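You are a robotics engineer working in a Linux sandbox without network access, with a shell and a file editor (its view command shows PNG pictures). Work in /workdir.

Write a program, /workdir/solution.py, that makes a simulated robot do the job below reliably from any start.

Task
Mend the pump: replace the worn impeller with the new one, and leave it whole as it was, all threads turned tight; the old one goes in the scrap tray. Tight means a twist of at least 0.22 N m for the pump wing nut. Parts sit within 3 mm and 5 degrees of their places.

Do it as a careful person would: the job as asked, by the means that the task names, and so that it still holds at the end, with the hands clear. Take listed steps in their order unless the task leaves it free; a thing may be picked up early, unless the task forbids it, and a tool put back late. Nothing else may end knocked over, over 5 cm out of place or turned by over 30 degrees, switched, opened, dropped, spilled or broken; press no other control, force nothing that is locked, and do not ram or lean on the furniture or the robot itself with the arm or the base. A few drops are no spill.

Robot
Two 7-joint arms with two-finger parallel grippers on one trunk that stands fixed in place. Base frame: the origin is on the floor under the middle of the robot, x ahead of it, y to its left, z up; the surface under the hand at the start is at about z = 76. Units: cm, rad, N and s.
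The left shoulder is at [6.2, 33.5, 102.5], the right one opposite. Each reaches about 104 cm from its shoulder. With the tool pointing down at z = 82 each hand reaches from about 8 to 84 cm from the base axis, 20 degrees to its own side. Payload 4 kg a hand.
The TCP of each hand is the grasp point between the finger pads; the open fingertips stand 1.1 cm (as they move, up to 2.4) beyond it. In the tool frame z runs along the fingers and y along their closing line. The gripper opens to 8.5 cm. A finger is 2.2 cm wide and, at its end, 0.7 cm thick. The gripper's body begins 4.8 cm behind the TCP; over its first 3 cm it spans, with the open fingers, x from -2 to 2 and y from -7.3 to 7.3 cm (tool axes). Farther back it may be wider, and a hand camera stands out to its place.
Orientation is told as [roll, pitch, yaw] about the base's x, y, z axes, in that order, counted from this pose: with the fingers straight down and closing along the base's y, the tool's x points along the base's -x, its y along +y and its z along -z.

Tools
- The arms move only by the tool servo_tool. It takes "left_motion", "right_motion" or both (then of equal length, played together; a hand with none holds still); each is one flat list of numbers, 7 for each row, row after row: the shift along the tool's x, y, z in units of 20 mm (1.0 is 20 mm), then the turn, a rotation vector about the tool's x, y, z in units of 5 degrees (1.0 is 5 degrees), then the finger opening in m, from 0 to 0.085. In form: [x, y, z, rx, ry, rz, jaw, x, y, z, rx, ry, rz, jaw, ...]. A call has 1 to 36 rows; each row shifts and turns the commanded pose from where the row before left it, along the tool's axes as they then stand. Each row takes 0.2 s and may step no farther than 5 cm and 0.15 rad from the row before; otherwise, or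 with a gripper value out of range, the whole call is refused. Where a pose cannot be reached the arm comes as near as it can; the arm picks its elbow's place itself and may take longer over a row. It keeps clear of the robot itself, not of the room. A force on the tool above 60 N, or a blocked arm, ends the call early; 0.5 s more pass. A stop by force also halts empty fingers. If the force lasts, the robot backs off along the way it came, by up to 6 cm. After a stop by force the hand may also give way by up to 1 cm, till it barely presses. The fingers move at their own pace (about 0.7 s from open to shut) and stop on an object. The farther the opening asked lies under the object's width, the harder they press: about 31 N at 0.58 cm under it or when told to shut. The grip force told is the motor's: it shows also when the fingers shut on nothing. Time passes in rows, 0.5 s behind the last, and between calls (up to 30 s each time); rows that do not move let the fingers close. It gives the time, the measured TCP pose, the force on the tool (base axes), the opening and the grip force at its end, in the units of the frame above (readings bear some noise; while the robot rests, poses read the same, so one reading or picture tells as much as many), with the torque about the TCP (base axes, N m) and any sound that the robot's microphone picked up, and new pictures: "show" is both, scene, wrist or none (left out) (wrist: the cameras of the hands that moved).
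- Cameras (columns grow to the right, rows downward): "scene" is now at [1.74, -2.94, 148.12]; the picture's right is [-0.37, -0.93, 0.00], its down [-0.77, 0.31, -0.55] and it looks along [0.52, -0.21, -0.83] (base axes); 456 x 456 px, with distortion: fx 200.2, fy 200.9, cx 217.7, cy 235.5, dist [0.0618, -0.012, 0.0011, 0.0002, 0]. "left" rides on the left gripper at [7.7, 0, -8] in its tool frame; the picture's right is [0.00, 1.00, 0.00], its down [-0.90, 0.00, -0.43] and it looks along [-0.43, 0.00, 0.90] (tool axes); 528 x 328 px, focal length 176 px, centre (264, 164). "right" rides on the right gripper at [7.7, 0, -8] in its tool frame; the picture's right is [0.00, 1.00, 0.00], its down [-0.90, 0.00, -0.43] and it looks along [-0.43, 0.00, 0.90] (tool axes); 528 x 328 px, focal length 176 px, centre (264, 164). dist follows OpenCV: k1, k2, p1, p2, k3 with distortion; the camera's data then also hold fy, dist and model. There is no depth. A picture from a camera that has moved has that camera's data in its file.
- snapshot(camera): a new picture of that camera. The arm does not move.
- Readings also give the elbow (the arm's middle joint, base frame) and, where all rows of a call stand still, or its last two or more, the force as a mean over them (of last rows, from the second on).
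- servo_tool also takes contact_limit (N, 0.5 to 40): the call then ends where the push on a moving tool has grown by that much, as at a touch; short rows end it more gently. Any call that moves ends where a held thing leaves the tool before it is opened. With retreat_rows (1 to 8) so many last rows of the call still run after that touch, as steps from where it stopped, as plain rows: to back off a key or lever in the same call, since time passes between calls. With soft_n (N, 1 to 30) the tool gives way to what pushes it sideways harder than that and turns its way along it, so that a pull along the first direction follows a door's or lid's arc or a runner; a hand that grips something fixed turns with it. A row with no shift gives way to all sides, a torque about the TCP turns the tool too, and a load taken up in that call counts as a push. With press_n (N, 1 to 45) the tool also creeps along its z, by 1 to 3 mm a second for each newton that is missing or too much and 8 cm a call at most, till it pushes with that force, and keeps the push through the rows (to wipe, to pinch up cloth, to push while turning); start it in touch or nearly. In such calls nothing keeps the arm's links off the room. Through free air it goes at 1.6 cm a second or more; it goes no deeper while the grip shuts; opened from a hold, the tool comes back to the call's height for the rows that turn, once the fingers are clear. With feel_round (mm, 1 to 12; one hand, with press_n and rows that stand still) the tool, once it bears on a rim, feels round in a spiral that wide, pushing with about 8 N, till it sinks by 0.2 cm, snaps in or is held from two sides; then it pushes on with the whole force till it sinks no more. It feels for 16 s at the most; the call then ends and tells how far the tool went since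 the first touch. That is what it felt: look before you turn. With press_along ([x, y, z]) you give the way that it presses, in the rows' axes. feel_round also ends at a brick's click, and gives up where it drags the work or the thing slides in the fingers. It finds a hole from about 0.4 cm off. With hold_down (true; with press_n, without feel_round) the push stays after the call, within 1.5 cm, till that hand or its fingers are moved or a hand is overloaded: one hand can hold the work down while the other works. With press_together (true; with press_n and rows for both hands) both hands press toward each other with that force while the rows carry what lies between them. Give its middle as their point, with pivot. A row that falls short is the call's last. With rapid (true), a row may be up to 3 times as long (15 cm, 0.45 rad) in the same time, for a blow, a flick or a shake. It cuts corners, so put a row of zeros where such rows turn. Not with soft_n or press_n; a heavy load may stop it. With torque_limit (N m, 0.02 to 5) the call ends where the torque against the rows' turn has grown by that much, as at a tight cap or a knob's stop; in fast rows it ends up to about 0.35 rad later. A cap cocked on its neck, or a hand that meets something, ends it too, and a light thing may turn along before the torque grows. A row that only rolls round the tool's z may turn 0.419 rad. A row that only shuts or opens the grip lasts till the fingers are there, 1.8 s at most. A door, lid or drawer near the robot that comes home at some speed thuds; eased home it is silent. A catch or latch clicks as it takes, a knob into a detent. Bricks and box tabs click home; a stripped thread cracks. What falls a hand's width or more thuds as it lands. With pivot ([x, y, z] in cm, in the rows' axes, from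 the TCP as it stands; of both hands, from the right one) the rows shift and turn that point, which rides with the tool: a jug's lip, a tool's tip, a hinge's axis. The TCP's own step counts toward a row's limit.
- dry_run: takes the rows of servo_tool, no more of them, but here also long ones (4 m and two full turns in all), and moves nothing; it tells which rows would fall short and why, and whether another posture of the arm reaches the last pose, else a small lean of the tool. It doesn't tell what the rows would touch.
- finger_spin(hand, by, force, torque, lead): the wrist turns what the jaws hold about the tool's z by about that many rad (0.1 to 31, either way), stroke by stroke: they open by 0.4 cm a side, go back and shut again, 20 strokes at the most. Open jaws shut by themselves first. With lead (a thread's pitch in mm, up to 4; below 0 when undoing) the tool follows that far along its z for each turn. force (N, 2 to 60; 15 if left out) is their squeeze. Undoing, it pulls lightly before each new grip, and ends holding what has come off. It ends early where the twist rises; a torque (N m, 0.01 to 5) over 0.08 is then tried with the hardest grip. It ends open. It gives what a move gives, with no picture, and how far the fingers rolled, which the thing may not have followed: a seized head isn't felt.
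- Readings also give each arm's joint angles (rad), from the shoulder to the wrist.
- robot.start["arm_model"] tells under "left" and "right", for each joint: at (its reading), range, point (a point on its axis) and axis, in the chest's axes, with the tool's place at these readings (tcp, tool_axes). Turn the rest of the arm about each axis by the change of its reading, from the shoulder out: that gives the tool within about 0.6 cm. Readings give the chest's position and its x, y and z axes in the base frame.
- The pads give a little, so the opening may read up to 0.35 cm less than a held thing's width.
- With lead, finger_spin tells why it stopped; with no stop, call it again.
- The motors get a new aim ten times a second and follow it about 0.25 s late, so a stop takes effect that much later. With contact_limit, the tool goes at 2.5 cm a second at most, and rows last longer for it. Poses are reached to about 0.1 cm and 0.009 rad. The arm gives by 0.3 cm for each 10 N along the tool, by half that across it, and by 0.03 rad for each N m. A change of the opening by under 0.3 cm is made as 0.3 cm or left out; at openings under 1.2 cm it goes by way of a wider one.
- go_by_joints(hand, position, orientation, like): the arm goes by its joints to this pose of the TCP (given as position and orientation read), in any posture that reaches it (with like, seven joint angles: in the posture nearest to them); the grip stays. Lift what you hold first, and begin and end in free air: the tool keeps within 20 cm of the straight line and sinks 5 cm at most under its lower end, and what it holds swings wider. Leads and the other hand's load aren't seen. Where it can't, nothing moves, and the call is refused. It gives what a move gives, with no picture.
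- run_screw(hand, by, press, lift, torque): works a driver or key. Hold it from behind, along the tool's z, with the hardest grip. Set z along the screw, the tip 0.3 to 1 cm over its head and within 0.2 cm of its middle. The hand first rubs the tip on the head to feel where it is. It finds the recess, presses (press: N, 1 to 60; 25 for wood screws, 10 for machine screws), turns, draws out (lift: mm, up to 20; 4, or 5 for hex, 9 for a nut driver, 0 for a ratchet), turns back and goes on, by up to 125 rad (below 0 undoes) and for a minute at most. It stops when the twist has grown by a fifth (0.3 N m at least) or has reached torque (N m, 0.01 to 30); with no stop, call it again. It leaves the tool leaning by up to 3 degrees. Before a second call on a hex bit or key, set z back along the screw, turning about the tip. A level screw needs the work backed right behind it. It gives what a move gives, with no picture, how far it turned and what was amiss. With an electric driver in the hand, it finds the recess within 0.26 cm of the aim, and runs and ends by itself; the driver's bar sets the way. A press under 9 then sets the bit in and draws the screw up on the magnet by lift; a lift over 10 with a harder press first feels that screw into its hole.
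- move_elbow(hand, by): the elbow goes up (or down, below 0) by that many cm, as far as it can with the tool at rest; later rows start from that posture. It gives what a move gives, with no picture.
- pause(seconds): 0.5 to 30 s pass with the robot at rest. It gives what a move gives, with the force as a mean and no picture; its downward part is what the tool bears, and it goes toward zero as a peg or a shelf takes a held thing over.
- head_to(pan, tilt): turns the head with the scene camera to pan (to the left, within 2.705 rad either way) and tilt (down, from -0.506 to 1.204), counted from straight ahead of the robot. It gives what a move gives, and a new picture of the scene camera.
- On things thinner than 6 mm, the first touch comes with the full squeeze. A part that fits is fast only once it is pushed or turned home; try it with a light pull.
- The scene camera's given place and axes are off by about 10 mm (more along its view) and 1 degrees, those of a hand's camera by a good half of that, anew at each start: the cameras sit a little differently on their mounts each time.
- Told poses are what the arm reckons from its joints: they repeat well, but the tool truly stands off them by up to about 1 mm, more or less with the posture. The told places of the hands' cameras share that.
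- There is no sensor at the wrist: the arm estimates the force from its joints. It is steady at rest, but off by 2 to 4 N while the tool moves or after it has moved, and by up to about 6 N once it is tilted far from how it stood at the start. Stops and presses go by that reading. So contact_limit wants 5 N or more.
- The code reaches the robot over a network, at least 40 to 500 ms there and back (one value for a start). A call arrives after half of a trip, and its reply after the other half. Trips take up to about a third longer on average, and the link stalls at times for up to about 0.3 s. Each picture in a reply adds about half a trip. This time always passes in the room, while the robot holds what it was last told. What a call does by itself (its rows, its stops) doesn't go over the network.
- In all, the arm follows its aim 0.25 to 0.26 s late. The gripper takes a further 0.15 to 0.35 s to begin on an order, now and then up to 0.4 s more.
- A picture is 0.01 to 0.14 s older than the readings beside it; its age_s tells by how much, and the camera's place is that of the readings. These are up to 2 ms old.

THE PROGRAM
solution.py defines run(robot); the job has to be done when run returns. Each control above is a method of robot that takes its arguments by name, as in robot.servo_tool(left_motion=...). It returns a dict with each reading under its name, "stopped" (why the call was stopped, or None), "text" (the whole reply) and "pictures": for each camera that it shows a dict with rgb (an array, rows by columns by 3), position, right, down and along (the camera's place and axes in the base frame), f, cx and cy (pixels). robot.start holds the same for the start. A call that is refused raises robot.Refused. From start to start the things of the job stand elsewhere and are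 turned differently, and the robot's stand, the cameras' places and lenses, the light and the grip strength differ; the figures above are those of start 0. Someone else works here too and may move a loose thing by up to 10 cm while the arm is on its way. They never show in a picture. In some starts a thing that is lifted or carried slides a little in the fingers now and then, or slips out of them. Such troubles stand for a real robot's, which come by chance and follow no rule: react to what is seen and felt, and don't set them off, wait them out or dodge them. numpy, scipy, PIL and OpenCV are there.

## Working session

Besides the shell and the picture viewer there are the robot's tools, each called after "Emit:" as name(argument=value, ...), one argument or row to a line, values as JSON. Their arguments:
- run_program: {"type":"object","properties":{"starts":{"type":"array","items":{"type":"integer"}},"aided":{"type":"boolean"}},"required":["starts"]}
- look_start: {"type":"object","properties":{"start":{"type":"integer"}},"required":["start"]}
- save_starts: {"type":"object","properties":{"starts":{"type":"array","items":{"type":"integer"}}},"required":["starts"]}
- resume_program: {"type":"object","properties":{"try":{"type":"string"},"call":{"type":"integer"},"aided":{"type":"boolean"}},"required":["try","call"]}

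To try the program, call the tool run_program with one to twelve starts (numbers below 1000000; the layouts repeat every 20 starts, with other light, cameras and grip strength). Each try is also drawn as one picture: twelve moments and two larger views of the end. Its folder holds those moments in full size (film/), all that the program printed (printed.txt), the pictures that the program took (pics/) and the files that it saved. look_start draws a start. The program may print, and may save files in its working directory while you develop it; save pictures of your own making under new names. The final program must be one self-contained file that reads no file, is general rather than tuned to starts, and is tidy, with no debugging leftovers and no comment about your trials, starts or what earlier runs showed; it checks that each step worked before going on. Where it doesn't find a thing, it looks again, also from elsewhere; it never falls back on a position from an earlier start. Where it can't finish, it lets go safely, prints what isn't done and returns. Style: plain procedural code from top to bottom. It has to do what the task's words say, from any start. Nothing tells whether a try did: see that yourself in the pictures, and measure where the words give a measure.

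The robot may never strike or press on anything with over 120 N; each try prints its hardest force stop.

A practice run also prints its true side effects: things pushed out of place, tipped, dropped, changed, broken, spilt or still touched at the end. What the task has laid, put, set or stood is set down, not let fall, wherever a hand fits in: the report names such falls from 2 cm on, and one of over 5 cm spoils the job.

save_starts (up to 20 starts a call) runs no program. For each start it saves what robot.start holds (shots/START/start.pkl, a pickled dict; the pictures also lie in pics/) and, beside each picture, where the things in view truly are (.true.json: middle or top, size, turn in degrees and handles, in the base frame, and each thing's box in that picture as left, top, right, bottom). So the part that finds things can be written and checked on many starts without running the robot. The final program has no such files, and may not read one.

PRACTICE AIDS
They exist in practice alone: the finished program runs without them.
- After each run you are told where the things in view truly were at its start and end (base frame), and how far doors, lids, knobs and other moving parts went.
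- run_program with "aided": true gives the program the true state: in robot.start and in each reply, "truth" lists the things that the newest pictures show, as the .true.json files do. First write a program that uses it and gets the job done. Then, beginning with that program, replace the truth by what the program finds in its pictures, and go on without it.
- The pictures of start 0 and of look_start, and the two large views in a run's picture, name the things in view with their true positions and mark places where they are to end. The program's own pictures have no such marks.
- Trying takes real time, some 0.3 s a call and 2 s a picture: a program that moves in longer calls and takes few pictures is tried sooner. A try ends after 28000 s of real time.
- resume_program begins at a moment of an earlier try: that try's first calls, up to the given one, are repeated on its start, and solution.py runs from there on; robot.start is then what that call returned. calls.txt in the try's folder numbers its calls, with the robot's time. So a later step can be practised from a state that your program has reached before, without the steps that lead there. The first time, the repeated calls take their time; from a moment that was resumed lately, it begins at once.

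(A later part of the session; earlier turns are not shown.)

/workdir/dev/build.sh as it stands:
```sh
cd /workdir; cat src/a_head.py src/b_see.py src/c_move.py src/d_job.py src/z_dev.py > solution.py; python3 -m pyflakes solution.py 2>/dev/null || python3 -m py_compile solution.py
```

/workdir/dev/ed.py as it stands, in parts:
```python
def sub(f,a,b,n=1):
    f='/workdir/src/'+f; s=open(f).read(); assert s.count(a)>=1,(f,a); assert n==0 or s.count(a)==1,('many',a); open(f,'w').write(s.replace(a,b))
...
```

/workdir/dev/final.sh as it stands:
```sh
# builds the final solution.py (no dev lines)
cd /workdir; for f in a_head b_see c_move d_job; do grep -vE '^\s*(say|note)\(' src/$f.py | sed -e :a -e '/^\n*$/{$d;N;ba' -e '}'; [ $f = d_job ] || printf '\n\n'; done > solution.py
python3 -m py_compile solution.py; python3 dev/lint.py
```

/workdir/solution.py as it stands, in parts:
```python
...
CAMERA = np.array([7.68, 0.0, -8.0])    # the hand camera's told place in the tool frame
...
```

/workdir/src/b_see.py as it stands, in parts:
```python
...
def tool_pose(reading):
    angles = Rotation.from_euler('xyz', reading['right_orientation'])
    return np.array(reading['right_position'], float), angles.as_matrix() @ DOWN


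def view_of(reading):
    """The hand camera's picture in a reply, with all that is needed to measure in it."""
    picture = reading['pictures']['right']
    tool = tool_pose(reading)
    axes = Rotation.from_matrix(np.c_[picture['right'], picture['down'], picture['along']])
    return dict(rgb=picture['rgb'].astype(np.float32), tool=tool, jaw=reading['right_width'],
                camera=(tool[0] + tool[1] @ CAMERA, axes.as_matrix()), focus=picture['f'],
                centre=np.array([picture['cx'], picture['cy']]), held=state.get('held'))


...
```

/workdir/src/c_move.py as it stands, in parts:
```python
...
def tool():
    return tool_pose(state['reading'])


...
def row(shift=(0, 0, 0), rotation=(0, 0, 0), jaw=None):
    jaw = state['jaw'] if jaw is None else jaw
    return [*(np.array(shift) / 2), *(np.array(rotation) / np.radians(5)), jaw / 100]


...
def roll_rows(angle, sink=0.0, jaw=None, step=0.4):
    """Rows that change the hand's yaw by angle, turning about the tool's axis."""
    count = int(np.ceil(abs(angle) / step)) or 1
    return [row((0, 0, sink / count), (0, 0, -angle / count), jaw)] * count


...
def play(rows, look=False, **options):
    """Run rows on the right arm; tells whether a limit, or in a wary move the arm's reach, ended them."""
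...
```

```bash
cd /workdir; sed -n 540,1000p solution.py
```

```text
MID_YAW = -2.6
HIGH = -1.2
LOW = HIGH - PI
CARRY = BENCH + 21.0                         # the TCP's height that clears the pump
FAR = 61.0                                   # beyond this x the upright hand gets near the wall's fittings


def tool():
    return tool_pose(state['reading'])


def hand_yaw(pose):
    axes = pose[1] @ DOWN
    return wrap(np.arctan2(axes[1, 0] - axes[0, 1], axes[0, 0] + axes[1, 1]), 2 * PI, MID_YAW)


def hand_at(point, z, yaw, lean=(0, 0, 0)):
    return np.array([point[0], point[1], z]), turn(lean) @ spin(yaw) @ DOWN


def pitched(yaw, pitch):
    """The tool's axes when it is swung about its closing line; a positive pitch lifts the camera."""
    return spin(yaw) @ turn([0, pitch, 0]) @ DOWN


def backed(hand, by):
    return hand[0] - by * hand[1][:, 2], hand[1]


def row(shift=(0, 0, 0), rotation=(0, 0, 0), jaw=None):
    jaw = state['jaw'] if jaw is None else jaw
    return [*(np.array(shift) / 2), *(np.array(rotation) / np.radians(5)), jaw / 100]


def rows_between(start, end, step=4.0, jaw=None, swing=0.135):
    """Rows for a straight move, with the yaw kept within the wrist's range."""
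    yaws = np.array([hand_yaw(start), hand_yaw(end)])
    leans = np.array([Rotation.from_matrix(pose[1] @ DOWN @ spin(-yaw)).as_rotvec()
                      for pose, yaw in zip((start, end), yaws)])
    turning = np.hypot(yaws[1] - yaws[0], np.linalg.norm(leans[1] - leans[0]))
    count = int(np.ceil(max(np.linalg.norm(end[0] - start[0]) / step, turning / swing, 1)))
    rows, last = [], start
    for share in np.arange(1, count + 1) / count:
        mix = np.array([1 - share, share])
        point = mix @ np.array([start[0], end[0]])
        pose = hand_at(point, point[2], mix @ yaws, mix @ leans)
        shift, rotation = chain(inverse(last), pose)
        rows.append(row(shift, Rotation.from_matrix(rotation).as_rotvec(), jaw))
        last = pose
    return rows


def roll_rows(angle, sink=0.0, jaw=None, step=0.4):
    """Rows that change the hand's yaw by angle, turning about the tool's axis."""
    count = int(np.ceil(abs(angle) / step)) or 1
    return [row((0, 0, sink / count), (0, 0, -angle / count), jaw)] * count


def motion(rows):
    return [float(value) for values in rows for value in values]


def play(rows, look=False, **options):
    """Run rows on the right arm; tells whether a limit, or in a wary move the arm's reach, ended them."""
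    for first in range(0, len(rows), 36):
        part = rows[first:first + 36]
        show = 'wrist' if look and first + 36 >= len(rows) else 'none'
        reading = state['robot'].servo_tool(right_motion=motion(part), show=show, **options)
        state.update(reading=reading, jaw=part[-1][6] * 100)
        stopped, short = reading['stopped'] or '', 'out of reach' in reading['text']
        if 'asked' in stopped or (short and not stopped and 'contact_limit' in options):
            return True
        if stopped or short:
            raise Mishap(stopped or 'a pose was out of reach')
    return False


def go(*poses, step=4.0, jaw=None, **options):
    """Move through the poses, starting from where the tool is measured to be."""
    rows = []
    for start, end in zip((tool(),) + poses, poses):
        rows += rows_between(start, end, step, jaw)
    return play(rows, **options)


def above(pose):
    """The pose clear of the pump over this one; near the wall's fittings the hand keeps its lean."""
    z = CARRY
    if state['held']:
        z = max(z, BENCH + BOSS_TOP + 0.5 - lowest(state['held'], chain((np.zeros(3), DOWN), state['hold'])))
    if pose[0][2] >= z:
        return pose
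    if pose[0][0] > FAR + 1:
        return np.r_[backed(pose, z - pose[0][2])[0][:2], z], pose[1]
    return hand_at(pose[0], z, hand_yaw(pose))


def is_flat(hand):
    return hand[1][2, 2] > -0.65


def route_to(pose):
    """The way that rises clear of the pump, crosses over, and ends at the pose or above it."""
    route = [above(tool()), above(pose)]
    for point, axes in list(route):
        if point[0] > FAR + 1:
            route.insert(-1, (np.r_[FAR, point[1:]], axes))
    return route + [(route[-1][0], pose[1])] * int(is_flat(pose))


def travel(pose, jaw=None):
    """Follow the route; before a hand that lies flat comes down, the elbow is lifted out of the way."""
    go(*route_to(pose), jaw=jaw)
    if is_flat(pose):
        state['reading'] = state['robot'].move_elbow(hand='right', by=30)


def in_reach(pose):
    """Whether the arm could travel over to the pose and come down to it."""
    poses = [tool(), *route_to(pose), pose]
    rows = [values for start, end in zip(poses, poses[1:]) for values in rows_between(start, end, 20, swing=0.5)]
    return 'short' not in state['robot'].dry_run(right_motion=motion(rows))['text']


def settle(pose):
    """Go to the pose and correct what is left, in free air."""
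    for _ in range(4):
        go(pose)
        shift, rotation = chain(inverse(pose), tool())
        if np.hypot(*shift[:2]) < 0.035 and Rotation.from_matrix(rotation).magnitude() < 0.007:
            break


def sink(pose, jaw=None):
    """Go down to the pose, wary of what may be in the way; tells whether it got there."""
    for limit in (8, 12):
        if not go(pose, step=0.5, jaw=jaw, contact_limit=limit):
            return True
    return tool()[0][2] < pose[0][2] + 0.25


def bear_down(pose):
    """Lower the held part until it bears; gives the height left over the pose where it should."""
    for limit in (5, 7):
        before = tool()[0][2]
        go(raised(pose, -0.45), step=0.2, contact_limit=limit)
        gap = tool()[0][2] - pose[0][2]
        if gap < 0.3 or before - tool()[0][2] < 0.15:
            break
    return gap


def set_jaw(opening):
    play([row(jaw=opening)] * 2)
    return state['reading']['right_width']


def look():
    play([row()], look=True)
    return view_of(state['reading'])


def ease_arm(point):
    """Take the posture with the elbow up that leaves the wrist its widest range of yaw."""
    try:
        state['reading'] = state['robot'].go_by_joints(
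            hand='right', position=[float(value) for value in point],
            orientation=[0.0, 0.0, -PI / 2], like=[-0.1, 0.4, -0.4, 1.2, 0.15, 1.55, 1.2])
    except state['robot'].Refused:
        travel(hand_at(point, point[2], -PI / 2))


def park_left_hand():
    reading = state['reading']
    axes = Rotation.from_euler('xyz', reading['left_orientation']).as_matrix() @ DOWN
    shift = axes.T @ (np.array([38, 40, 112]) - reading['left_position'])
    count = int(np.ceil(np.linalg.norm(shift) / 4)) or 1
    state['reading'] = state['robot'].servo_tool(left_motion=motion([row(shift / count, jaw=8.5)] * count))


# ---------------------------------------------------------------- finding things

def look_down(point, z, yaw):
    """A view of the point from above; with a part in the hand, from beside it."""
    if state['held']:
        point = point - spin(yaw) @ DOWN @ [CAMERA[0] + 1, 0, 0]
    travel(hand_at([min(point[0], FAR), point[1]], z, yaw))
    return look()


def find(part, guess, yaw, z=CARRY + 1):
    """The part's pose on the guess's level: it is looked for round the guess, then all over the bench."""
    lookouts = [(guess[0], z, yaw, 13), (guess[0], z + 10, -PI / 2, 18)]
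    for side in (-PI / 2, -3 * PI / 2):
        for y in sorted((-48, -30, -12, 6), key=lambda y: abs(y - guess[0][1])):
            lookouts.append((np.array([51, y, guess[0][2]]), z + 6, side, 26))
    for point, z, yaw, span in lookouts:
        pose = spot(look_down(point, z, yaw), part, [(point, guess[1])], span)
        if pose:
            return pose
    raise Trouble(f"the {part['name']} is nowhere to be seen")


def on_pump(height, along=0.0):
    """The pose at that height over the bench, so far along the line of the studs."""
    return chain(state['pump'], (np.array([along, 0, height]), np.eye(3)))


def pump_yaw(side=0):
    """The hand's yaw across the line of the studs, or with the camera over the stud on that side."""
    return np.clip(yaw_of(state['pump']) - (1 + side) * PI / 2, -5.0, 0.0)


def find_pump(top, yaw, z=CARRY + 1):
    """Measure anew where the pump stands, by its top: the cover or the open housing."""
    for _ in range(3):
        guess = on_pump(RIM)
        pose = find(top, guess, yaw, z)
        state['pump'] = standing(pose[0], BENCH, wrap(yaw_of(pose), PI, yaw_of(guess)))
        if apart(pose[0], guess[0]) < 1.5:
            break
    return view_of(state['reading'])


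def fit_mount(sightings, cover):
    """The camera's true seat on the hand and the cover's pose that best explain all views."""
    def errors(values):
        pose = standing(values[6:], values[8], values[9])
        return np.concatenate([misfit(view, pose, matches, values[:6]) for view, matches in sightings]
                              + [values[:6] / [0.5, 0.5, 1.2, 0.015, 0.015, 0.015],
                                 [(values[8] - BENCH - RIM) / 0.02]])

    result = least_squares(errors, np.r_[state['mount'], cover[0], yaw_of(cover)], loss='soft_l1', f_scale=0.3)
    values = result.x
    return values[:6], standing(values[6:], values[8], values[9]), np.median(abs(result.fun))


def calibrate():
    """Find the pump, and learn from several views of its cover how the camera truly sits."""
    cover = on_pump(RIM)
    for _ in range(4):
        state['mount'] = np.zeros(6)
        for z in (CARRY + 11, CARRY + 5):
            seen = find(COVER, cover, -PI / 2, z)
            cover = standing(seen[0], BENCH + RIM, wrap(yaw_of(seen), PI, -PI / 2))
        sightings = []
        for x, y, z, yaw, lean in ((0, 0, 5, -PI / 2, 0), (-3, 3, 0, -0.3, 0), (3, 3, 0, -PI / 2, 0),
                                   (-4, -3, 0, -PI, 0), (0, -2, 1, -PI, 0.3), (0, 2, 1, -PI, -0.3),
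                                   (-3, -3, 0, -3 * PI / 2, 0)):
            travel(hand_at(cover[0] + [x, y, 0], CARRY + z, yaw, (lean, 0, 0)))
            view = look()
            pose, quality = fit(view, COVER, cover, 1.2, 0.1, UNSURE)
            if quality > GOOD:
                sightings.append((view, match_edges(view, COVER, pose, 1.5)))
                state['mount'], cover, error = fit_mount(sightings, cover)
        if len(sightings) >= 5 and error < 0.35:
            state.update(calibrated=True, pump=standing(cover[0], BENCH, yaw_of(cover)))
            return
    raise Trouble('the pump could not be measured')


def survey():
    """Note where all things are, and map where the bench round the pump is bare."""
    at = state['at']
    at.update({nut['name']: on_pump(PLATE, nut['side'] * STUD) for nut in NUTS})
    at.update({COVER['name']: on_pump(RIM), WORN['name']: on_pump(SEAT)})
    view = look_down(state['pump'][0] + [3, 0, 0], CARRY + 12, -0.1)
    grid = level_grid(state['pump'][0], 45, 0.5)
    red, green, blue = (sample(view['rgb'][..., k], project(view, grid)) + 1 for k in range(3))
    wood = (red > 1.05 * green) & (red < 1.65 * green) & (green > 1.2 * blue) & in_sight(view, grid)
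    state['wood'] = np.median(sample(yellowness(view['rgb']), project(view, grid[wood])))
    wood = cv2.medianBlur(wood.astype(np.uint8), 5)
    state['bare'] = grid, 0.5 * cv2.distanceTransform(wood, cv2.DIST_L2, 5)
    for part in (TRAY, NEW):
        at[part['name']] = spot(view, part, [state['pump']], 32) or find(part, state['pump'], -PI / 2)


def free_places(part):
    """Bare places for the part, near the hand and within easy reach, each with its cost."""
    grid, clearance = state['bare']
    for other in PARTS:
        if other is not part:
            distance = np.linalg.norm((grid - state['at'][other['name']][0])[..., :2], axis=-1)
            clearance = np.minimum(clearance, distance - other['radius'] - 1)
    from_pump, from_hand, from_shoulder = (np.linalg.norm((grid - point)[..., :2], axis=-1)
                                           for point in (state['pump'][0], tool()[0], SHOULDER))
    ahead = grid[..., 0] - state['pump'][0][0]
    faults = [part['radius'] + 3.5 - clearance, 15 + part['radius'] - from_pump,
              -9 - ahead, grid[..., 0] - (FAR - 4), from_shoulder - 63]
    cost = 0.3 * from_hand + 0.1 * abs(ahead + 2) + 6 * np.maximum(0, faults).sum(0)
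    places = []
    for _ in range(30):
        places.append((cost.min(), grid.reshape(-1, 3)[cost.argmin()]))
        cost[np.linalg.norm(grid - places[-1][1], axis=-1) < 4] = np.inf
    return places


def may_be_on_pump(part):
    point = state['at'][part['name']][0]
    return apart(point, state['pump'][0]) < 16 + 1.5 * part['radius'] and point[2] > BENCH + SEAT - 2


def outer_yaw(point):
    """The hand's yaw that has the camera on the side of the point that faces away from the pump."""
    outward = point - state['pump'][0]
    return np.clip(wrap(np.arctan2(outward[1], outward[0]) - PI, 2 * PI, MID_YAW), -4.9, -0.1)


def spot_on_pump(part, yaw):
    view = look_down(state['pump'][0], CARRY + 1, yaw)
    pose = spot(view, part, [on_pump(height) for height in part['perches']], STUD if is_nut(part) else 12)
    return pose if pose and pose[0][2] > BENCH + SEAT - 2 else None


def spot_leaning_cover(near):
    """The cover's pose where it leans on the pump or hangs on a stud, its strainer outward."""
    def tipped(angle, distance, height, tilt):
        return chain(state['pump'], (spin(angle) @ [0, -distance, height], spin(angle) @ turn([tilt, 0, 0])))

    for side in sorted(PI / 2 * np.arange(4), key=lambda side: apart(tipped(side, 9, 0, 0)[0], near)):
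        guesses = [tipped(side + more, 8.8, 5.6, 1.15) for more in (0, 0.33, -0.33, 0.66, -0.66)]
        guesses += [tipped(side, 6.1, 12.6, tilt) for tilt in (1.4, 1.15)]
        point = tipped(side, 10, 0, 0)[0]
        pose = spot(look_down(point, CARRY + 3, outer_yaw(point)), COVER, guesses, 0)
        if pose and tilt_of(pose) > LEANING:
            return pose
    return None


def locate(part):
    """Where the part now lies, on the pump or on the bench."""
    guess, pose = state['at'][part['name']], None
    if may_be_on_pump(part):
        pose = spot_on_pump(part, pump_yaw(-1)) or spot_on_pump(part, pump_yaw(1))
    if part is COVER and not pose and apart(guess[0], state['pump'][0]) < (26 if guess[0][2] > BENCH + 2 else 13):
        pose = spot_leaning_cover(guess[0])
    if pose and is_nut(part):
        pose = spot_on_pump(part, outer_yaw(pose[0])) or pose
    pose = pose or find(part, lying(part, guess[0], BENCH, spin(yaw_of(guess))), outer_yaw(guess[0]))
    if is_upturned(part, pose):
        pose = spot(look_down(pose[0], CARRY, outer_yaw(pose[0])), part, [pose], 3) or pose
    state['at'][part['name']] = pose
    return pose


# ---------------------------------------------------------------- handling parts
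# A hold is the pose of the held part in the tool's frame.

SHOULDER = np.array([6.2, -33.5, 102.5])
# The hand as balls in the tool's frame: x, y, z and radius. A finger's y counts from its pad.
FINGER = np.array([[-0.75, 0.35, 2.1, 0.45], [0, 0.35, 2.1, 0.45], [0.75, 0.35, 2.1, 0.45],
                   [0, 0.9, 0.3, 1.2], [0, 1.9, -2, 2.0]])
BODY = np.array([[0, 5, -5.5, 3.0], [0, -5, -5.5, 3.0], [0, 0, -10, 4.5], [0, 0, -15, 5.0],
                 [7.7, 0, -9, 3.5], [0, 0, -23, 6.0], [0, 0, -31, 8.0], [0, 0, -39, 9.0]])


def obstacles(part):
    """The pump and the other parts as upright cylinders: x, y and z of the top, and the radius."""
    pump = np.array([[0, 0, PLATE if is_nut(part) else SEAT + 1.5, 6.3], [1.5, 7.5, 12.5, 3.0],
                     [STUD, 0, STUD_TOP, 0.4], [-STUD, 0, STUD_TOP, 0.4],
                     [STUD, 0, RIM, 1.1], [-STUD, 0, RIM, 1.1]])
    cylinders = list(np.c_[place(state['pump'], pump[:, :3]), pump[:, 3]])
    for other in PARTS:
        if other is not part:
            pose, (radius, height) = state['at'][other['name']], other['bulk']
            cylinders.append([*middle_of(other, pose)[:2], lowest(other, pose) + height, radius])
    return np.array(cylinders)


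def awkwardness(hand, opening, cylinders):
    """A cost for how far the hand would cut into the cylinders or the bench's back, or overreach."""
    finger = FINGER + [0, opening / 2, 0, 0]
    balls = np.concatenate([finger, finger * [1, -1, 1, 1], BODY])
    centres = place(hand, balls[:, :3])
    offset = centres[:, None] - cylinders[:, :3]
    beside, over = np.hypot(offset[..., 0], offset[..., 1]) - cylinders[:, 3], offset[..., 2]
    distance = np.hypot(np.maximum(0, beside), np.maximum(0, over)) + np.minimum(0, np.maximum(beside, over))
    from_back = 0.8 * (FAR + np.minimum(3 + 0.7 * (centres[:, 2] - BENCH), 13) - centres[:, 0])
    stretch = np.linalg.norm(backed(hand, 39)[0] - SHOULDER) - 71
    wrist = backed(hand, 31)[0]
    cramp = max(22 - wrist[0], -45 - wrist[1]) * is_flat(hand)
    return (15 * np.maximum(0, balls[:, 3] - distance.min(1)).sum()
            + 3 * np.maximum(0, balls[:, 3] - from_back).sum()
            + 2 * max(0, stretch) + max(0, cramp) + 0.1 * abs(hand_yaw(hand) - MID_YAW))


def easiest(options):
    """Of options that begin with a cost and a pose of the hand, the cheapest that the arm can reach."""
    for option in sorted(options, key=lambda option: option[0]):
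        if -5.1 < hand_yaw(option[1]) < 0.05 and in_reach(option[1]):
            return option[1:]
    raise Trouble('a part is out of reach')


def righting_pitch(part, hold):
    """The pitch, as far as the bench allows it, at which the held part is upright.

    A part that was taken from straight above while it lay upside down cannot be righted, and stays so.
    """
    pitch = np.arctan2(hold[1][0, 2], -hold[1][2, 2])
    return 0.0 if abs(pitch) > 3 else np.clip(pitch, *part['swing'])


def rim_grips(part, pose):
    """The grips on an upturned part, like those of body_grips: the cover by an ear, an impeller across its disc.

    A leaning hand can turn the part over; an upright one can only carry it to where there is room for that.
    """
    out, pads, opening, step = (STUD, [-0.65, 0, 1.45], 3.8, PI) if part is COVER else (0, [0, 0, 0.9], 8.5, PI / 6)
    frame = chain(pose, (0.25 * UP, turn([PI, 0, 0])))
    for angle in np.arange(0, 2 * PI - 0.01, step):
        for cost, pitch in ((0, part['swing'][0]), (8, 0)):
            axes = pitched(angle + PI, pitch)
            yield cost, chain(frame, (spin(angle) @ [out, 0, 0] - axes @ pads, axes)), opening, False


def body_grips(part, pose):
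    """The grips on a part: their cost, the hand's pose and opening, and whether the grip is the plain one.

    A nut that has tipped over is best taken by its wing tips, so that a swing of the hand stands it up again.
    """
    tipped, frame = tilt_of(pose) > 0.5, pose
    if tipped and is_nut(part):
        frame = standing(place(pose, 1.3 * UP), lowest(part, pose) - 0.33, yaw_of(pose))
    for angle in part['across'] + np.arange(0, 2 * PI - 0.01, PI / 6 if tipped or is_nut(part) else part['period']):
        on_tips = abs(np.sin(angle)) * is_nut(part)
        opening = part['opening'] + min(1.8, 2.6 * on_tips + 0.8 * tipped)
        for pitch, shift in ((0, 0), (0, 0.6), (0, -0.6), (-0.25, 0.6), (0.25, -0.6), (-0.52, 0.8), (0.52, -0.8)):
            axes = pitched(angle, pitch)
            height = part['grip'] - FINGERTIP + (1.1 - abs(shift)) * abs(np.sin(pitch))
            hand = chain(frame, (height * UP - axes @ [shift, 0, FINGERTIP], axes))
            cost = 2 * np.arccos(min(1, -hand[1][2, 2])) + 0.5 * abs(shift)
            if tipped and is_nut(part):
                hold = chain(inverse(hand), pose)
                left_over = tilt_of(chain((hand[0], pitched(0, righting_pitch(part, hold))), hold))
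                cost += 9 * max(0.6, left_over) + 2 * abs(np.cos(angle))
            else:
                cost += 2 * on_tips
            yield cost, hand, opening, not tipped and shift == 0 and on_tips < 0.1


def plan_grip(part, pose, failed):
    """The best grip on the part, leaning or shifted where something is in the way, and unlike the failed ones."""
    cylinders, options = obstacles(part), []
    for cost, hand, opening, plain in (rim_grips if is_upturned(part, pose) else body_grips)(part, pose):
        cost += (awkwardness(hand, opening, cylinders) + awkwardness(backed(hand, 5), opening, cylinders)) / 2
        cost += 12 * sum(np.linalg.norm(hand[0] - point) < 2.5 and abs(hand[1][:, 1] @ axes[:, 1]) > 0.93
                         for point, axes in failed)
        options.append((cost, hand, opening, plain))
    return easiest(options)


def is_gripped(part):
    return part['width'] - 0.3 < state['reading']['right_width'] < part['width'] + 0.6


def check_grip(part):
    if not is_gripped(part):
        raise Mishap(f"the {part['name']} is not in the fingers")
```

```bash
cd /workdir; sed -n 1000,1430p solution.py
```

```text
def see_hold(part, hold):
    """Measure anew how the part sits in the fingers."""
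    view = look()
    check_grip(part)
    pose, quality = refine(view, part, chain(view['tool'], hold), HELD_NUT) if is_nut(part) else fit(
        view, part, chain(view['tool'], hold), 1.0, 0.25, HELD)
    return chain(inverse(view['tool']), pose) if quality > 0.35 else hold


def let_go(part, hold):
    """Open the fingers and rise straight off the part."""
    state['at'][part['name']] = chain(tool(), hold)
    state.update(held=None, tried=[])
    set_jaw(np.clip(state['reading']['right_width'] + 1.4, part['opening'], 8.5))
    go(raised(tool(), 4))


def approach(part):
    """Bring the open hand round the part, following it if it has moved; gives the hold and its kind."""
    pose, failed = locate(part), list(state['tried'])
    hand, opening, plain = plan_grip(part, pose, failed)
    for _ in range(4):
        state['tried'].append(hand)
        travel(backed(hand, 4 if plain else 8), opening)
        if not (plain or sink(backed(hand, 8))) or not sink(backed(hand, 4)):
            break
        before = hand
        if not (may_be_on_pump(part) if is_nut(part) else tilt_of(pose) > LEANING):
            pose = spot(look(), part, [pose], 3)
            if not pose:
                break
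            state['at'][part['name']] = pose
            hand, opening, plain = plan_grip(part, pose, failed)
        shift, rotation = chain(inverse(before), hand)
        if np.linalg.norm(shift) < 2 and Rotation.from_matrix(rotation).magnitude() < 0.3:
            set_jaw(opening)
            settle(backed(hand, 4))
            if sink(hand) or (not plain and np.linalg.norm(tool()[0] - hand[0]) < 0.7):
                return chain(inverse(tool()), pose), plain
            break
        go(backed(tool(), 4))
    raise Mishap(f"the fingers do not get round the {part['name']}")


def pick_up(part):
    """Lift the part from wherever it lies; gives the hold, and whether the grip is the plain one."""
    hold, plain = approach(part)
    if set_jaw(0) < 0.25 or (plain and not is_gripped(part)):
        raise Mishap(f"the fingers missed the {part['name']}")
    state.update(held=part, hold=(hold[0] * [1, 0, 1], hold[1]), tried=[])
    withdrawn = raised if apart(tool()[0], state['pump'][0]) < 8 else backed
    go(withdrawn(tool(), 4 if plain else 8), step=1)
    return (see_hold(part, state['hold']) if plain else state['hold']), plain


def fetch(part):
    """Take the part in the plain grip, first setting it down where that is possible; gives the hold."""
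    for _ in range(5):
        hold, plain = pick_up(part)
        if plain:
            return hold
        park(part, hold)
    raise Mishap(f"the {part['name']} cannot be taken upright")


def resting_hand(part, hold, axes, point, level):
    """The hand's pose with these axes that sets the held part down on that level over the point."""
    pose = chain((np.zeros(3), axes), hold)
    falling = 0 if tilt_of(pose) > UPTURNED else tilt_of(pose)
    settled = pose[0] - part['radius'] * np.tan(falling / 2) * pose[1][:, 2]
    corners = np.array([[-1.1, 0, FINGERTIP], [1.1, 0, FINGERTIP]]) @ axes[2]
    return np.r_[(point - settled)[:2], level - min(lowest(part, pose), *corners)], axes


def resting_options(part, hold, point, level, lean=0.0):
    """The poses of the hand, each with its cost, that set the held part down at the point, upright if that can be."""
    cylinders, pitch = obstacles(part), righting_pitch(part, hold)
    stays_upturned = is_upturned(part, chain((point, pitched(0, pitch)), hold))
    yaws = [-0.3] if stays_upturned else np.arange(-0.02, -5, -PI / 4 if pitch > 0.6 else -PI / 2)
    hands = [resting_hand(part, hold, turn([0, -lean, 0]) @ pitched(yaw, pitch), point, level) for yaw in yaws]
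    return [(awkwardness(hand, part['opening'], cylinders), hand) for hand in hands]


def lay_over(hold):
    """Lower the cover, which stands on its far ear, backwards onto the bench like a page that is turned."""
    hand = tool()
    ears = place(chain(hand, hold), np.array([[STUD, 0, 0], [-STUD, 0, 0]]))
    reach = np.diff(ears[ears[:, 2].argsort()], axis=0)[0] * 1.07
    go(*[(hand[0] + turn(angle * hand[1][:, 1]) @ reach - reach, hand[1]) for angle in (0.25, 0.5, 0.75, 1.0)], step=1)


def park(part, hold):
    """Stand the held part on a bare place of the bench."""
    options = [(cost + more, hand) for cost, point in free_places(part)
               for more, hand in resting_options(part, hold, point, BENCH)]
    for _ in range(4):
        hand, = easiest([option for option in options
                         if all(apart(option[1][0], point) > part['radius'] + 4 for point, _ in state['tried'])])
        state['tried'].append(hand)
        travel(hand)
        if sink(raised(hand, 2)) and bear_down(hand) < 1.3:
            if part is COVER and 1 < tilt_of(chain(hand, hold)) < UPTURNED:
                lay_over(hold)
            let_go(part, hold)
            return
    raise Trouble(f"there is no room for the {part['name']}")


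def hand_for(part, hold, target, yaw):
    """The hand's pose, near this yaw, that puts the held part at the target."""
    hand = chain(target, inverse(hold))
    more = wrap(hand_yaw(hand), part['period'], yaw) - hand_yaw(hand)
    return chain((target[0], spin(more) @ target[1]), inverse(hold))


def seat(part, hold, height, hover):
    """Lower the held part onto the pump until it sits at that height, and let go of it."""
    nudges = [(0, 0, 0), (0, 0, 0), (1, 0, 0), (-1, 0, 0), (0, 1, 0), (0, -1, 0), (0, 0, 1), (0, 0, -1)]
    for attempt, (x, y, angle) in enumerate(nudges):
        if attempt in (2, 4, 6):
            find_pump(HOUSING, pump_yaw(), CARRY + 3)
        target = chain(on_pump(height), standing([0.12 * x, 0.12 * y], 0, 0.1 * angle * part['slack']))
        if attempt % 2 == 0:
            travel(hand_for(part, hold, target, pump_yaw()))
        if not sink(raised(hand_for(part, hold, target, pump_yaw()), hover)):
            break
        hold = see_hold(part, hold)
        hand = hand_for(part, hold, target, pump_yaw())
        settle(raised(hand, hover))
        gap = bear_down(hand)
        if gap < 0.6:
            let_go(part, hold)
            return
        go(raised(tool(), hover - gap), step=1)
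    raise Mishap(f"the {part['name']} does not go into its place")


def sits(part, height, top):
    """Whether the part is seen to sit squarely at that height on the pump."""
    view = find_pump(top, pump_yaw())
    pose, quality = fit(view, part, on_pump(height), 0.3, 0.15, (1, 1, 1, 0.05, 0.05, 1))
    shift, rotation = chain(inverse(on_pump(height)), pose)
    return quality > GOOD and all(abs(shift) < (0.25, 0.25, 0.6)) and Rotation.from_matrix(rotation).magnitude() < 0.06


def install(part, height, hover, top):
    """Put the part in its place on the pump, whose top then is the given one; tells whether it sits."""
    if not may_be_on_pump(part):
        find_pump(HOUSING, pump_yaw())
    seat(part, fetch(part), height, hover)
    return sits(part, height, top)


def free_hand():
    """Empty the hand, rise, and bring the arm back into its easy posture."""
    part = state['held']
    if part and set_jaw(0) > 0.25:
        with suppress(Mishap):
            go(raised(tool(), 2), step=1)
        park(part, state['hold'])
    elif part:
        state['at'][part['name']] = standing(tool()[0], tool()[0][2])
        state.update(held=None, tried=[])
    if state['jaw'] == 0:
        set_jaw(min(state['reading']['right_width'] + 1.4, 8.5))
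    if tool()[0][2] < CARRY - 1 or tool()[0][0] > FAR + 1:
        with suppress(Mishap):
            go(backed(tool(), 6))
        travel(hand_at(np.minimum(tool()[0], FAR), CARRY, hand_yaw(tool())))
    ease_arm(state['pump'][0] + [-5, -5, 28])
    set_jaw(8.5)


def title(step):
    return ' '.join([step[0].__name__.replace('_', ' ')] + [f"({part['name']})" for part in step[1:]])


def until_done(step):
    """Repeat a step, given as a function and its arguments, until it has worked."""
    for _ in range(10):
        try:
            free_hand()
            if step[0](*step[1:]):
                return
        except (Mishap, state['robot'].Refused) as mishap:
            print(f"Once more, {title(step)}: {str(mishap).split(';')[0]}.")
    raise Trouble('a step failed again and again')


# ---------------------------------------------------------------- the nuts

CLEAR = 4.4                                  # the opening that passes round a nut's wings
TWIST = 0.47                                 # N m read at the wrist: safely above the 0.22 asked for


def nut_on_stud(nut):
    """Look at the nut's stud; gives the yaw of the wings on it, or None if it is bare."""
    view = find_pump(COVER, pump_yaw(nut['side']))
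    guess = on_pump(PLATE + 0.2, nut['side'] * STUD)
    if not is_brass(view, place(guess, arc([0, 0, 0.85], 0.55, 24)[:, :3])):
        return None
    return yaw_of(fit(view, nut, guess, 0.2, PI / 2, (0.1, 0.1, 0.4, 0.004, 0.004, 1))[0])


def twist():
    return state['reading']['right_wrist_torque'][2]


def comes_free():
    """Pull a little more and more on the nut in the fingers, until it follows or holds the hand back."""
    start = tool()[0][2]
    for pulls in range(1, 7):
        play([row((0, 0, -0.17)), row(), row()])
        if state['reading']['right_force'][2] < -4:
            break
        if tool()[0][2] - start > 0.5:
            return True
    play([row((0, 0, 0.17 * pulls))])
    return False


def grip_on_stud(nut, yaw, height=2.75):
    """Come down round the nut on its stud and take it by the wings; gives the wrist's idle twist."""
    stud = on_pump(PLATE, nut['side'] * STUD)[0]
    if tool()[0][2] > stud[2] + 5:
        travel(hand_at(stud, stud[2], yaw), CLEAR)
    else:
        play([row(jaw=CLEAR)] * 2 + roll_rows(yaw - hand_yaw(tool()), jaw=CLEAR))
    if not sink(hand_at(stud, stud[2] + height, yaw)):
        raise Mishap('something is in the way of the nut')
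    idle = twist()
    set_jaw(0)
    check_grip(nut)
    return idle


def lift_off(nut):
    """Lift the loose nut off its stud and stand it on the bench."""
    state.update(held=nut, hold=(np.array([0, 0, 2.55]), DOWN))
    go(raised(tool(), 3), step=1)
    park(nut, state['hold'])


def unscrew(nut, wings):
    """Turn the nut, half a turn a stroke, until it is loose in the fingers.

    A loose nut that is turned back jams on its stud, so the last strokes are slow and wary.
    """
    for stroke in range(24):
        done = state['strokes'][nut['name']]
        late = done >= 8
        yaw = wrap(wings, PI, HIGH - PI / 2 - 0.7)
        grip_on_stud(nut, yaw, 2.7 + min(0.4, 0.04 * done))
        if late and stroke == 0 and comes_free():
            return
        if late:
            play(roll_rows(HIGH - yaw, -0.12, step=0.2), torque_limit=0.5)
        else:
            play(roll_rows(HIGH - yaw, -0.05))
        check_grip(nut)
        state['strokes'][nut['name']] += 1
        if late and comes_free():
            return
        wings = hand_yaw(tool())
    raise Mishap('the nut does not come off')


def start_nut(nut, hold):
    """Set the held nut on its stud and turn it until its thread has caught."""
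    nudges = [(0, 0), (0, 0), (1, 0), (-1, 0), (0, 1), (0, -1)]
    for attempt, nudge in enumerate(nudges):
        if attempt in (2, 4):
            find_pump(COVER, pump_yaw())
        stud = on_pump(STUD_TOP - 0.2, nut['side'] * STUD)[0] + 0.12 * np.r_[nudge, 0]
        axes = pitched(-0.5, 0)
        if attempt % 2 == 0:
            travel((stud - axes @ hold[0], axes))
        if not sink(raised((stud - axes @ hold[0], axes), 1.2)):
            break
        hold = see_hold(nut, hold)
        axes = pitched(-0.5, righting_pitch(nut, hold))
        hand = stud - axes @ hold[0], axes
        settle(raised(hand, 1.2))
        gap = bear_down(hand)
        if gap > 0.45:
            hold = hold[0] + [0, 0, gap - 0.2], hold[1]
        elif gap > -0.35:
            state['at'][nut['name']] = stud, np.eye(3)
            state['held'] = None
            count = int(np.ceil((hand_yaw(tool()) - LOW) / 0.14))
            rotation = tool()[1].T @ UP * (LOW - hand_yaw(tool())) / count
            play([row(rotation=rotation)] * count, press_n=4, pivot=[float(value) for value in hold[0]])
            check_grip(nut)
            if not comes_free():
                return
            state['held'] = nut
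        go(raised(tool(), 1.5), step=1)
    raise Mishap('the nut does not catch its thread')


def turn_down(idle):
    """Turn the gripped nut to the end of the stroke, slowly once it bears; tells whether it got tight."""
    for _ in range(40):
        left = hand_yaw(tool()) - LOW
        if twist() - idle > 0.22 or state['reading']['right_width'] > 1.4:
            play(roll_rows(-min(left, 0.1)) + [row()] * 2)
        else:
            play(roll_rows(-left, 0.05 * left / PI, step=0.2), torque_limit=0.35)
        if twist() - idle >= TWIST or hand_yaw(tool()) < LOW + 0.06:
            break
    return twist() - idle >= TWIST


def tighten(nut):
    """Run the nut down, half a turn a stroke, until the wrist feels it tight."""
    for _ in range(24):
        idle = grip_on_stud(nut, wrap(hand_yaw(tool()), PI, LOW + PI / 2 + 0.6))
        if turn_down(idle):
            loaded = twist()
            set_jaw(CLEAR)
            if loaded - twist() > TWIST - 0.1:
                print(f"The {nut['name']} bore a twist of {loaded - twist():.2f} N m.")
                go(raised(tool(), 4))
                return
    raise Mishap('the nut does not get tight')


# ---------------------------------------------------------------- the job

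def clear_off_pump(nut):
    """Move the nut to the bench if it has fallen onto the pump; tells whether it had."""
    if locate(nut)[0][2] > BENCH + SEAT:
        park(nut, pick_up(nut)[0])
        return True
    return False


def take_off_nut(nut):
    wings = nut_on_stud(nut)
    if wings is not None:
        unscrew(nut, wings)
        lift_off(nut)
    else:
        clear_off_pump(nut)
    return True


def take_off_cover():
    park(COVER, fetch(COVER))
    return True


def find_tray():
    state['at'][TRAY['name']] = find(TRAY, state['at'][TRAY['name']], -PI / 2)
    return state['at'][TRAY['name']]


def scrap_worn_impeller():
    tray = find_tray()
    hold = fetch(WORN)
    for _ in range(4):
        lean = np.clip((tray[0][0] - FAR) / 35, 0, 0.47)
        hand, = easiest(resting_options(WORN, hold, tray[0], BENCH + 0.4, lean))
        travel(hand)
        if sink(backed(hand, 4)):
            view = look()
            seen, quality = fit(view, TRAY, tray, 1.5, 0.1)
            if quality > 0.4 and apart(seen[0], tray[0]) < 1.6 and bear_down(hand) < 1.3:
                let_go(WORN, hold)
                tray = find_tray()
                pose = spot(view_of(state['reading']), WORN, [raised(tray, 0.4)], 3)
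                return pose is not None and all(abs(chain(inverse(tray), pose)[0][:2]) < (3.0, 1.8))
        tray = find_tray()
    raise Mishap('the worn impeller could not be set down in the tray')


def put_in_new_impeller():
    return install(NEW, SEAT, 2.8, HOUSING)


def put_on_cover():
    return install(COVER, RIM, 1.9, COVER)


def put_on_nut(nut):
    wings = nut_on_stud(nut)
    if wings is not None:
        grip_on_stud(nut, wrap(wings, PI, MID_YAW))
        if comes_free():
            lift_off(nut)
            return False
    elif may_be_on_pump(nut) and clear_off_pump(nut):
        return False
    elif nut is NUTS[0] and not sits(COVER, RIM, COVER):
        put_on_cover()
        return False
    else:
        start_nut(nut, fetch(nut))
    tighten(nut)
    return nut_on_stud(nut) is not None


def run(robot):
    state.update(robot=robot, reading=robot.start, jaw=8.5, held=None, tried=[], at={}, calibrated=False,
                 pump=standing(FIRST_LOOK, BENCH), strokes={nut['name']: 0 for nut in NUTS})
    steps = [(take_off_nut, NUTS[0]), (take_off_nut, NUTS[1]), (take_off_cover,), (scrap_worn_impeller,),
             (put_in_new_impeller,), (put_on_cover,), (put_on_nut, NUTS[0]), (put_on_nut, NUTS[1])]
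    failures = (Trouble, Mishap, robot.Refused)
    try:
        park_left_hand()
        ease_arm([46, -26, 112])
        calibrate()
        survey()
        while steps:
            until_done(steps[0])
            steps.pop(0)
        print('The pump is mended.')
    except failures as trouble:
        print(f'Stopped: {trouble}. Not done:', ', '.join(map(title, steps)))
    try:
        free_hand()
    except failures as trouble:
        print(f'The hand could not be brought clear: {trouble}.')
```

```bash
cd /workdir; cp -r src dev/old034; python3 - <<'E'
exec(open('/workdir/dev/ed.py').read())
import re
print(open('/workdir/dev/ed.py').read())
E
grep -n "look=\|sink=" src/*.py
```

```text
def sub(f,a,b,n=1):
    f='/workdir/src/'+f; s=open(f).read(); assert s.count(a)>=1,(f,a); assert n==0 or s.count(a)==1,('many',a); open(f,'w').write(s.replace(a,b))
def between(f,a,b,new):
    f='/workdir/src/'+f; s=open(f).read(); i=s.index(a); j=s.index(b,i+1); open(f,'w').write(s[:i]+new+s[j:])

src/c_move.py:56:def roll_rows(angle, sink=0.0, jaw=None, step=0.4):
src/c_move.py:66:def play(rows, look=False, **options):
src/c_move.py:162:    play([row()], look=True)
```

```bash
cd /workdir; python3 - <<'E'
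exec(open('/workdir/dev/ed.py').read())
sub('b_see.py',"    tool = tool_pose(reading)\n","    hand = tool_pose(reading)\n")
sub('b_see.py',"tool=tool, jaw=reading","tool=hand, jaw=reading")
sub('b_see.py',"camera=(tool[0] + tool[1] @ CAMERA,","camera=(hand[0] + hand[1] @ CAMERA,")
sub('c_move.py',"def roll_rows(angle, sink=0.0,","def roll_rows(angle, advance=0.0,")
sub('c_move.py',"row((0, 0, sink / count)","row((0, 0, advance / count)")
sub('c_move.py',"def play(rows, look=False,","def play(rows, picture=False,")
sub('c_move.py',"'wrist' if look and","'wrist' if picture and")
sub('c_move.py',"play([row()], look=True)","play([row()], picture=True)")
E
grep -n "look\b" src/z_dev.py; bash dev/final.sh; diff <(cat dev/old034/[a-d]*.py) <(cat src/[a-d]*.py); md5sum solution.py
```

```text
12:_look, _run = look, run
13:def look():
14:    v = _look(); r = state['reading']
unused top: set()
long lines: [] lines 1424
220c220
<     tool = tool_pose(reading)
---
>     hand = tool_pose(reading)
222,223c222,223
<     return dict(rgb=picture['rgb'].astype(np.float32), tool=tool, jaw=reading['right_width'],
<                 camera=(tool[0] + tool[1] @ CAMERA, axes.as_matrix()), focus=picture['f'],
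---
>     return dict(rgb=picture['rgb'].astype(np.float32), tool=hand, jaw=reading['right_width'],
>                 camera=(hand[0] + hand[1] @ CAMERA, axes.as_matrix()), focus=picture['f'],
592c592
< def roll_rows(angle, sink=0.0, jaw=None, step=0.4):
---
> def roll_rows(angle, advance=0.0, jaw=None, step=0.4):
595c595
<     return [row((0, 0, sink / count), (0, 0, -angle / count), jaw)] * count
---
>     return [row((0, 0, advance / count), (0, 0, -angle / count), jaw)] * count
602c602
< def play(rows, look=False, **options):
---
> def play(rows, picture=False, **options):
606c606
<         show = 'wrist' if look and first + 36 >= len(rows) else 'none'
---
>         show = 'wrist' if picture and first + 36 >= len(rows) else 'none'
698c698
<     play([row()], look=True)
---
>     play([row()], picture=True)
671d06d52023b74265ce3806a293c3a5  solution.py
```

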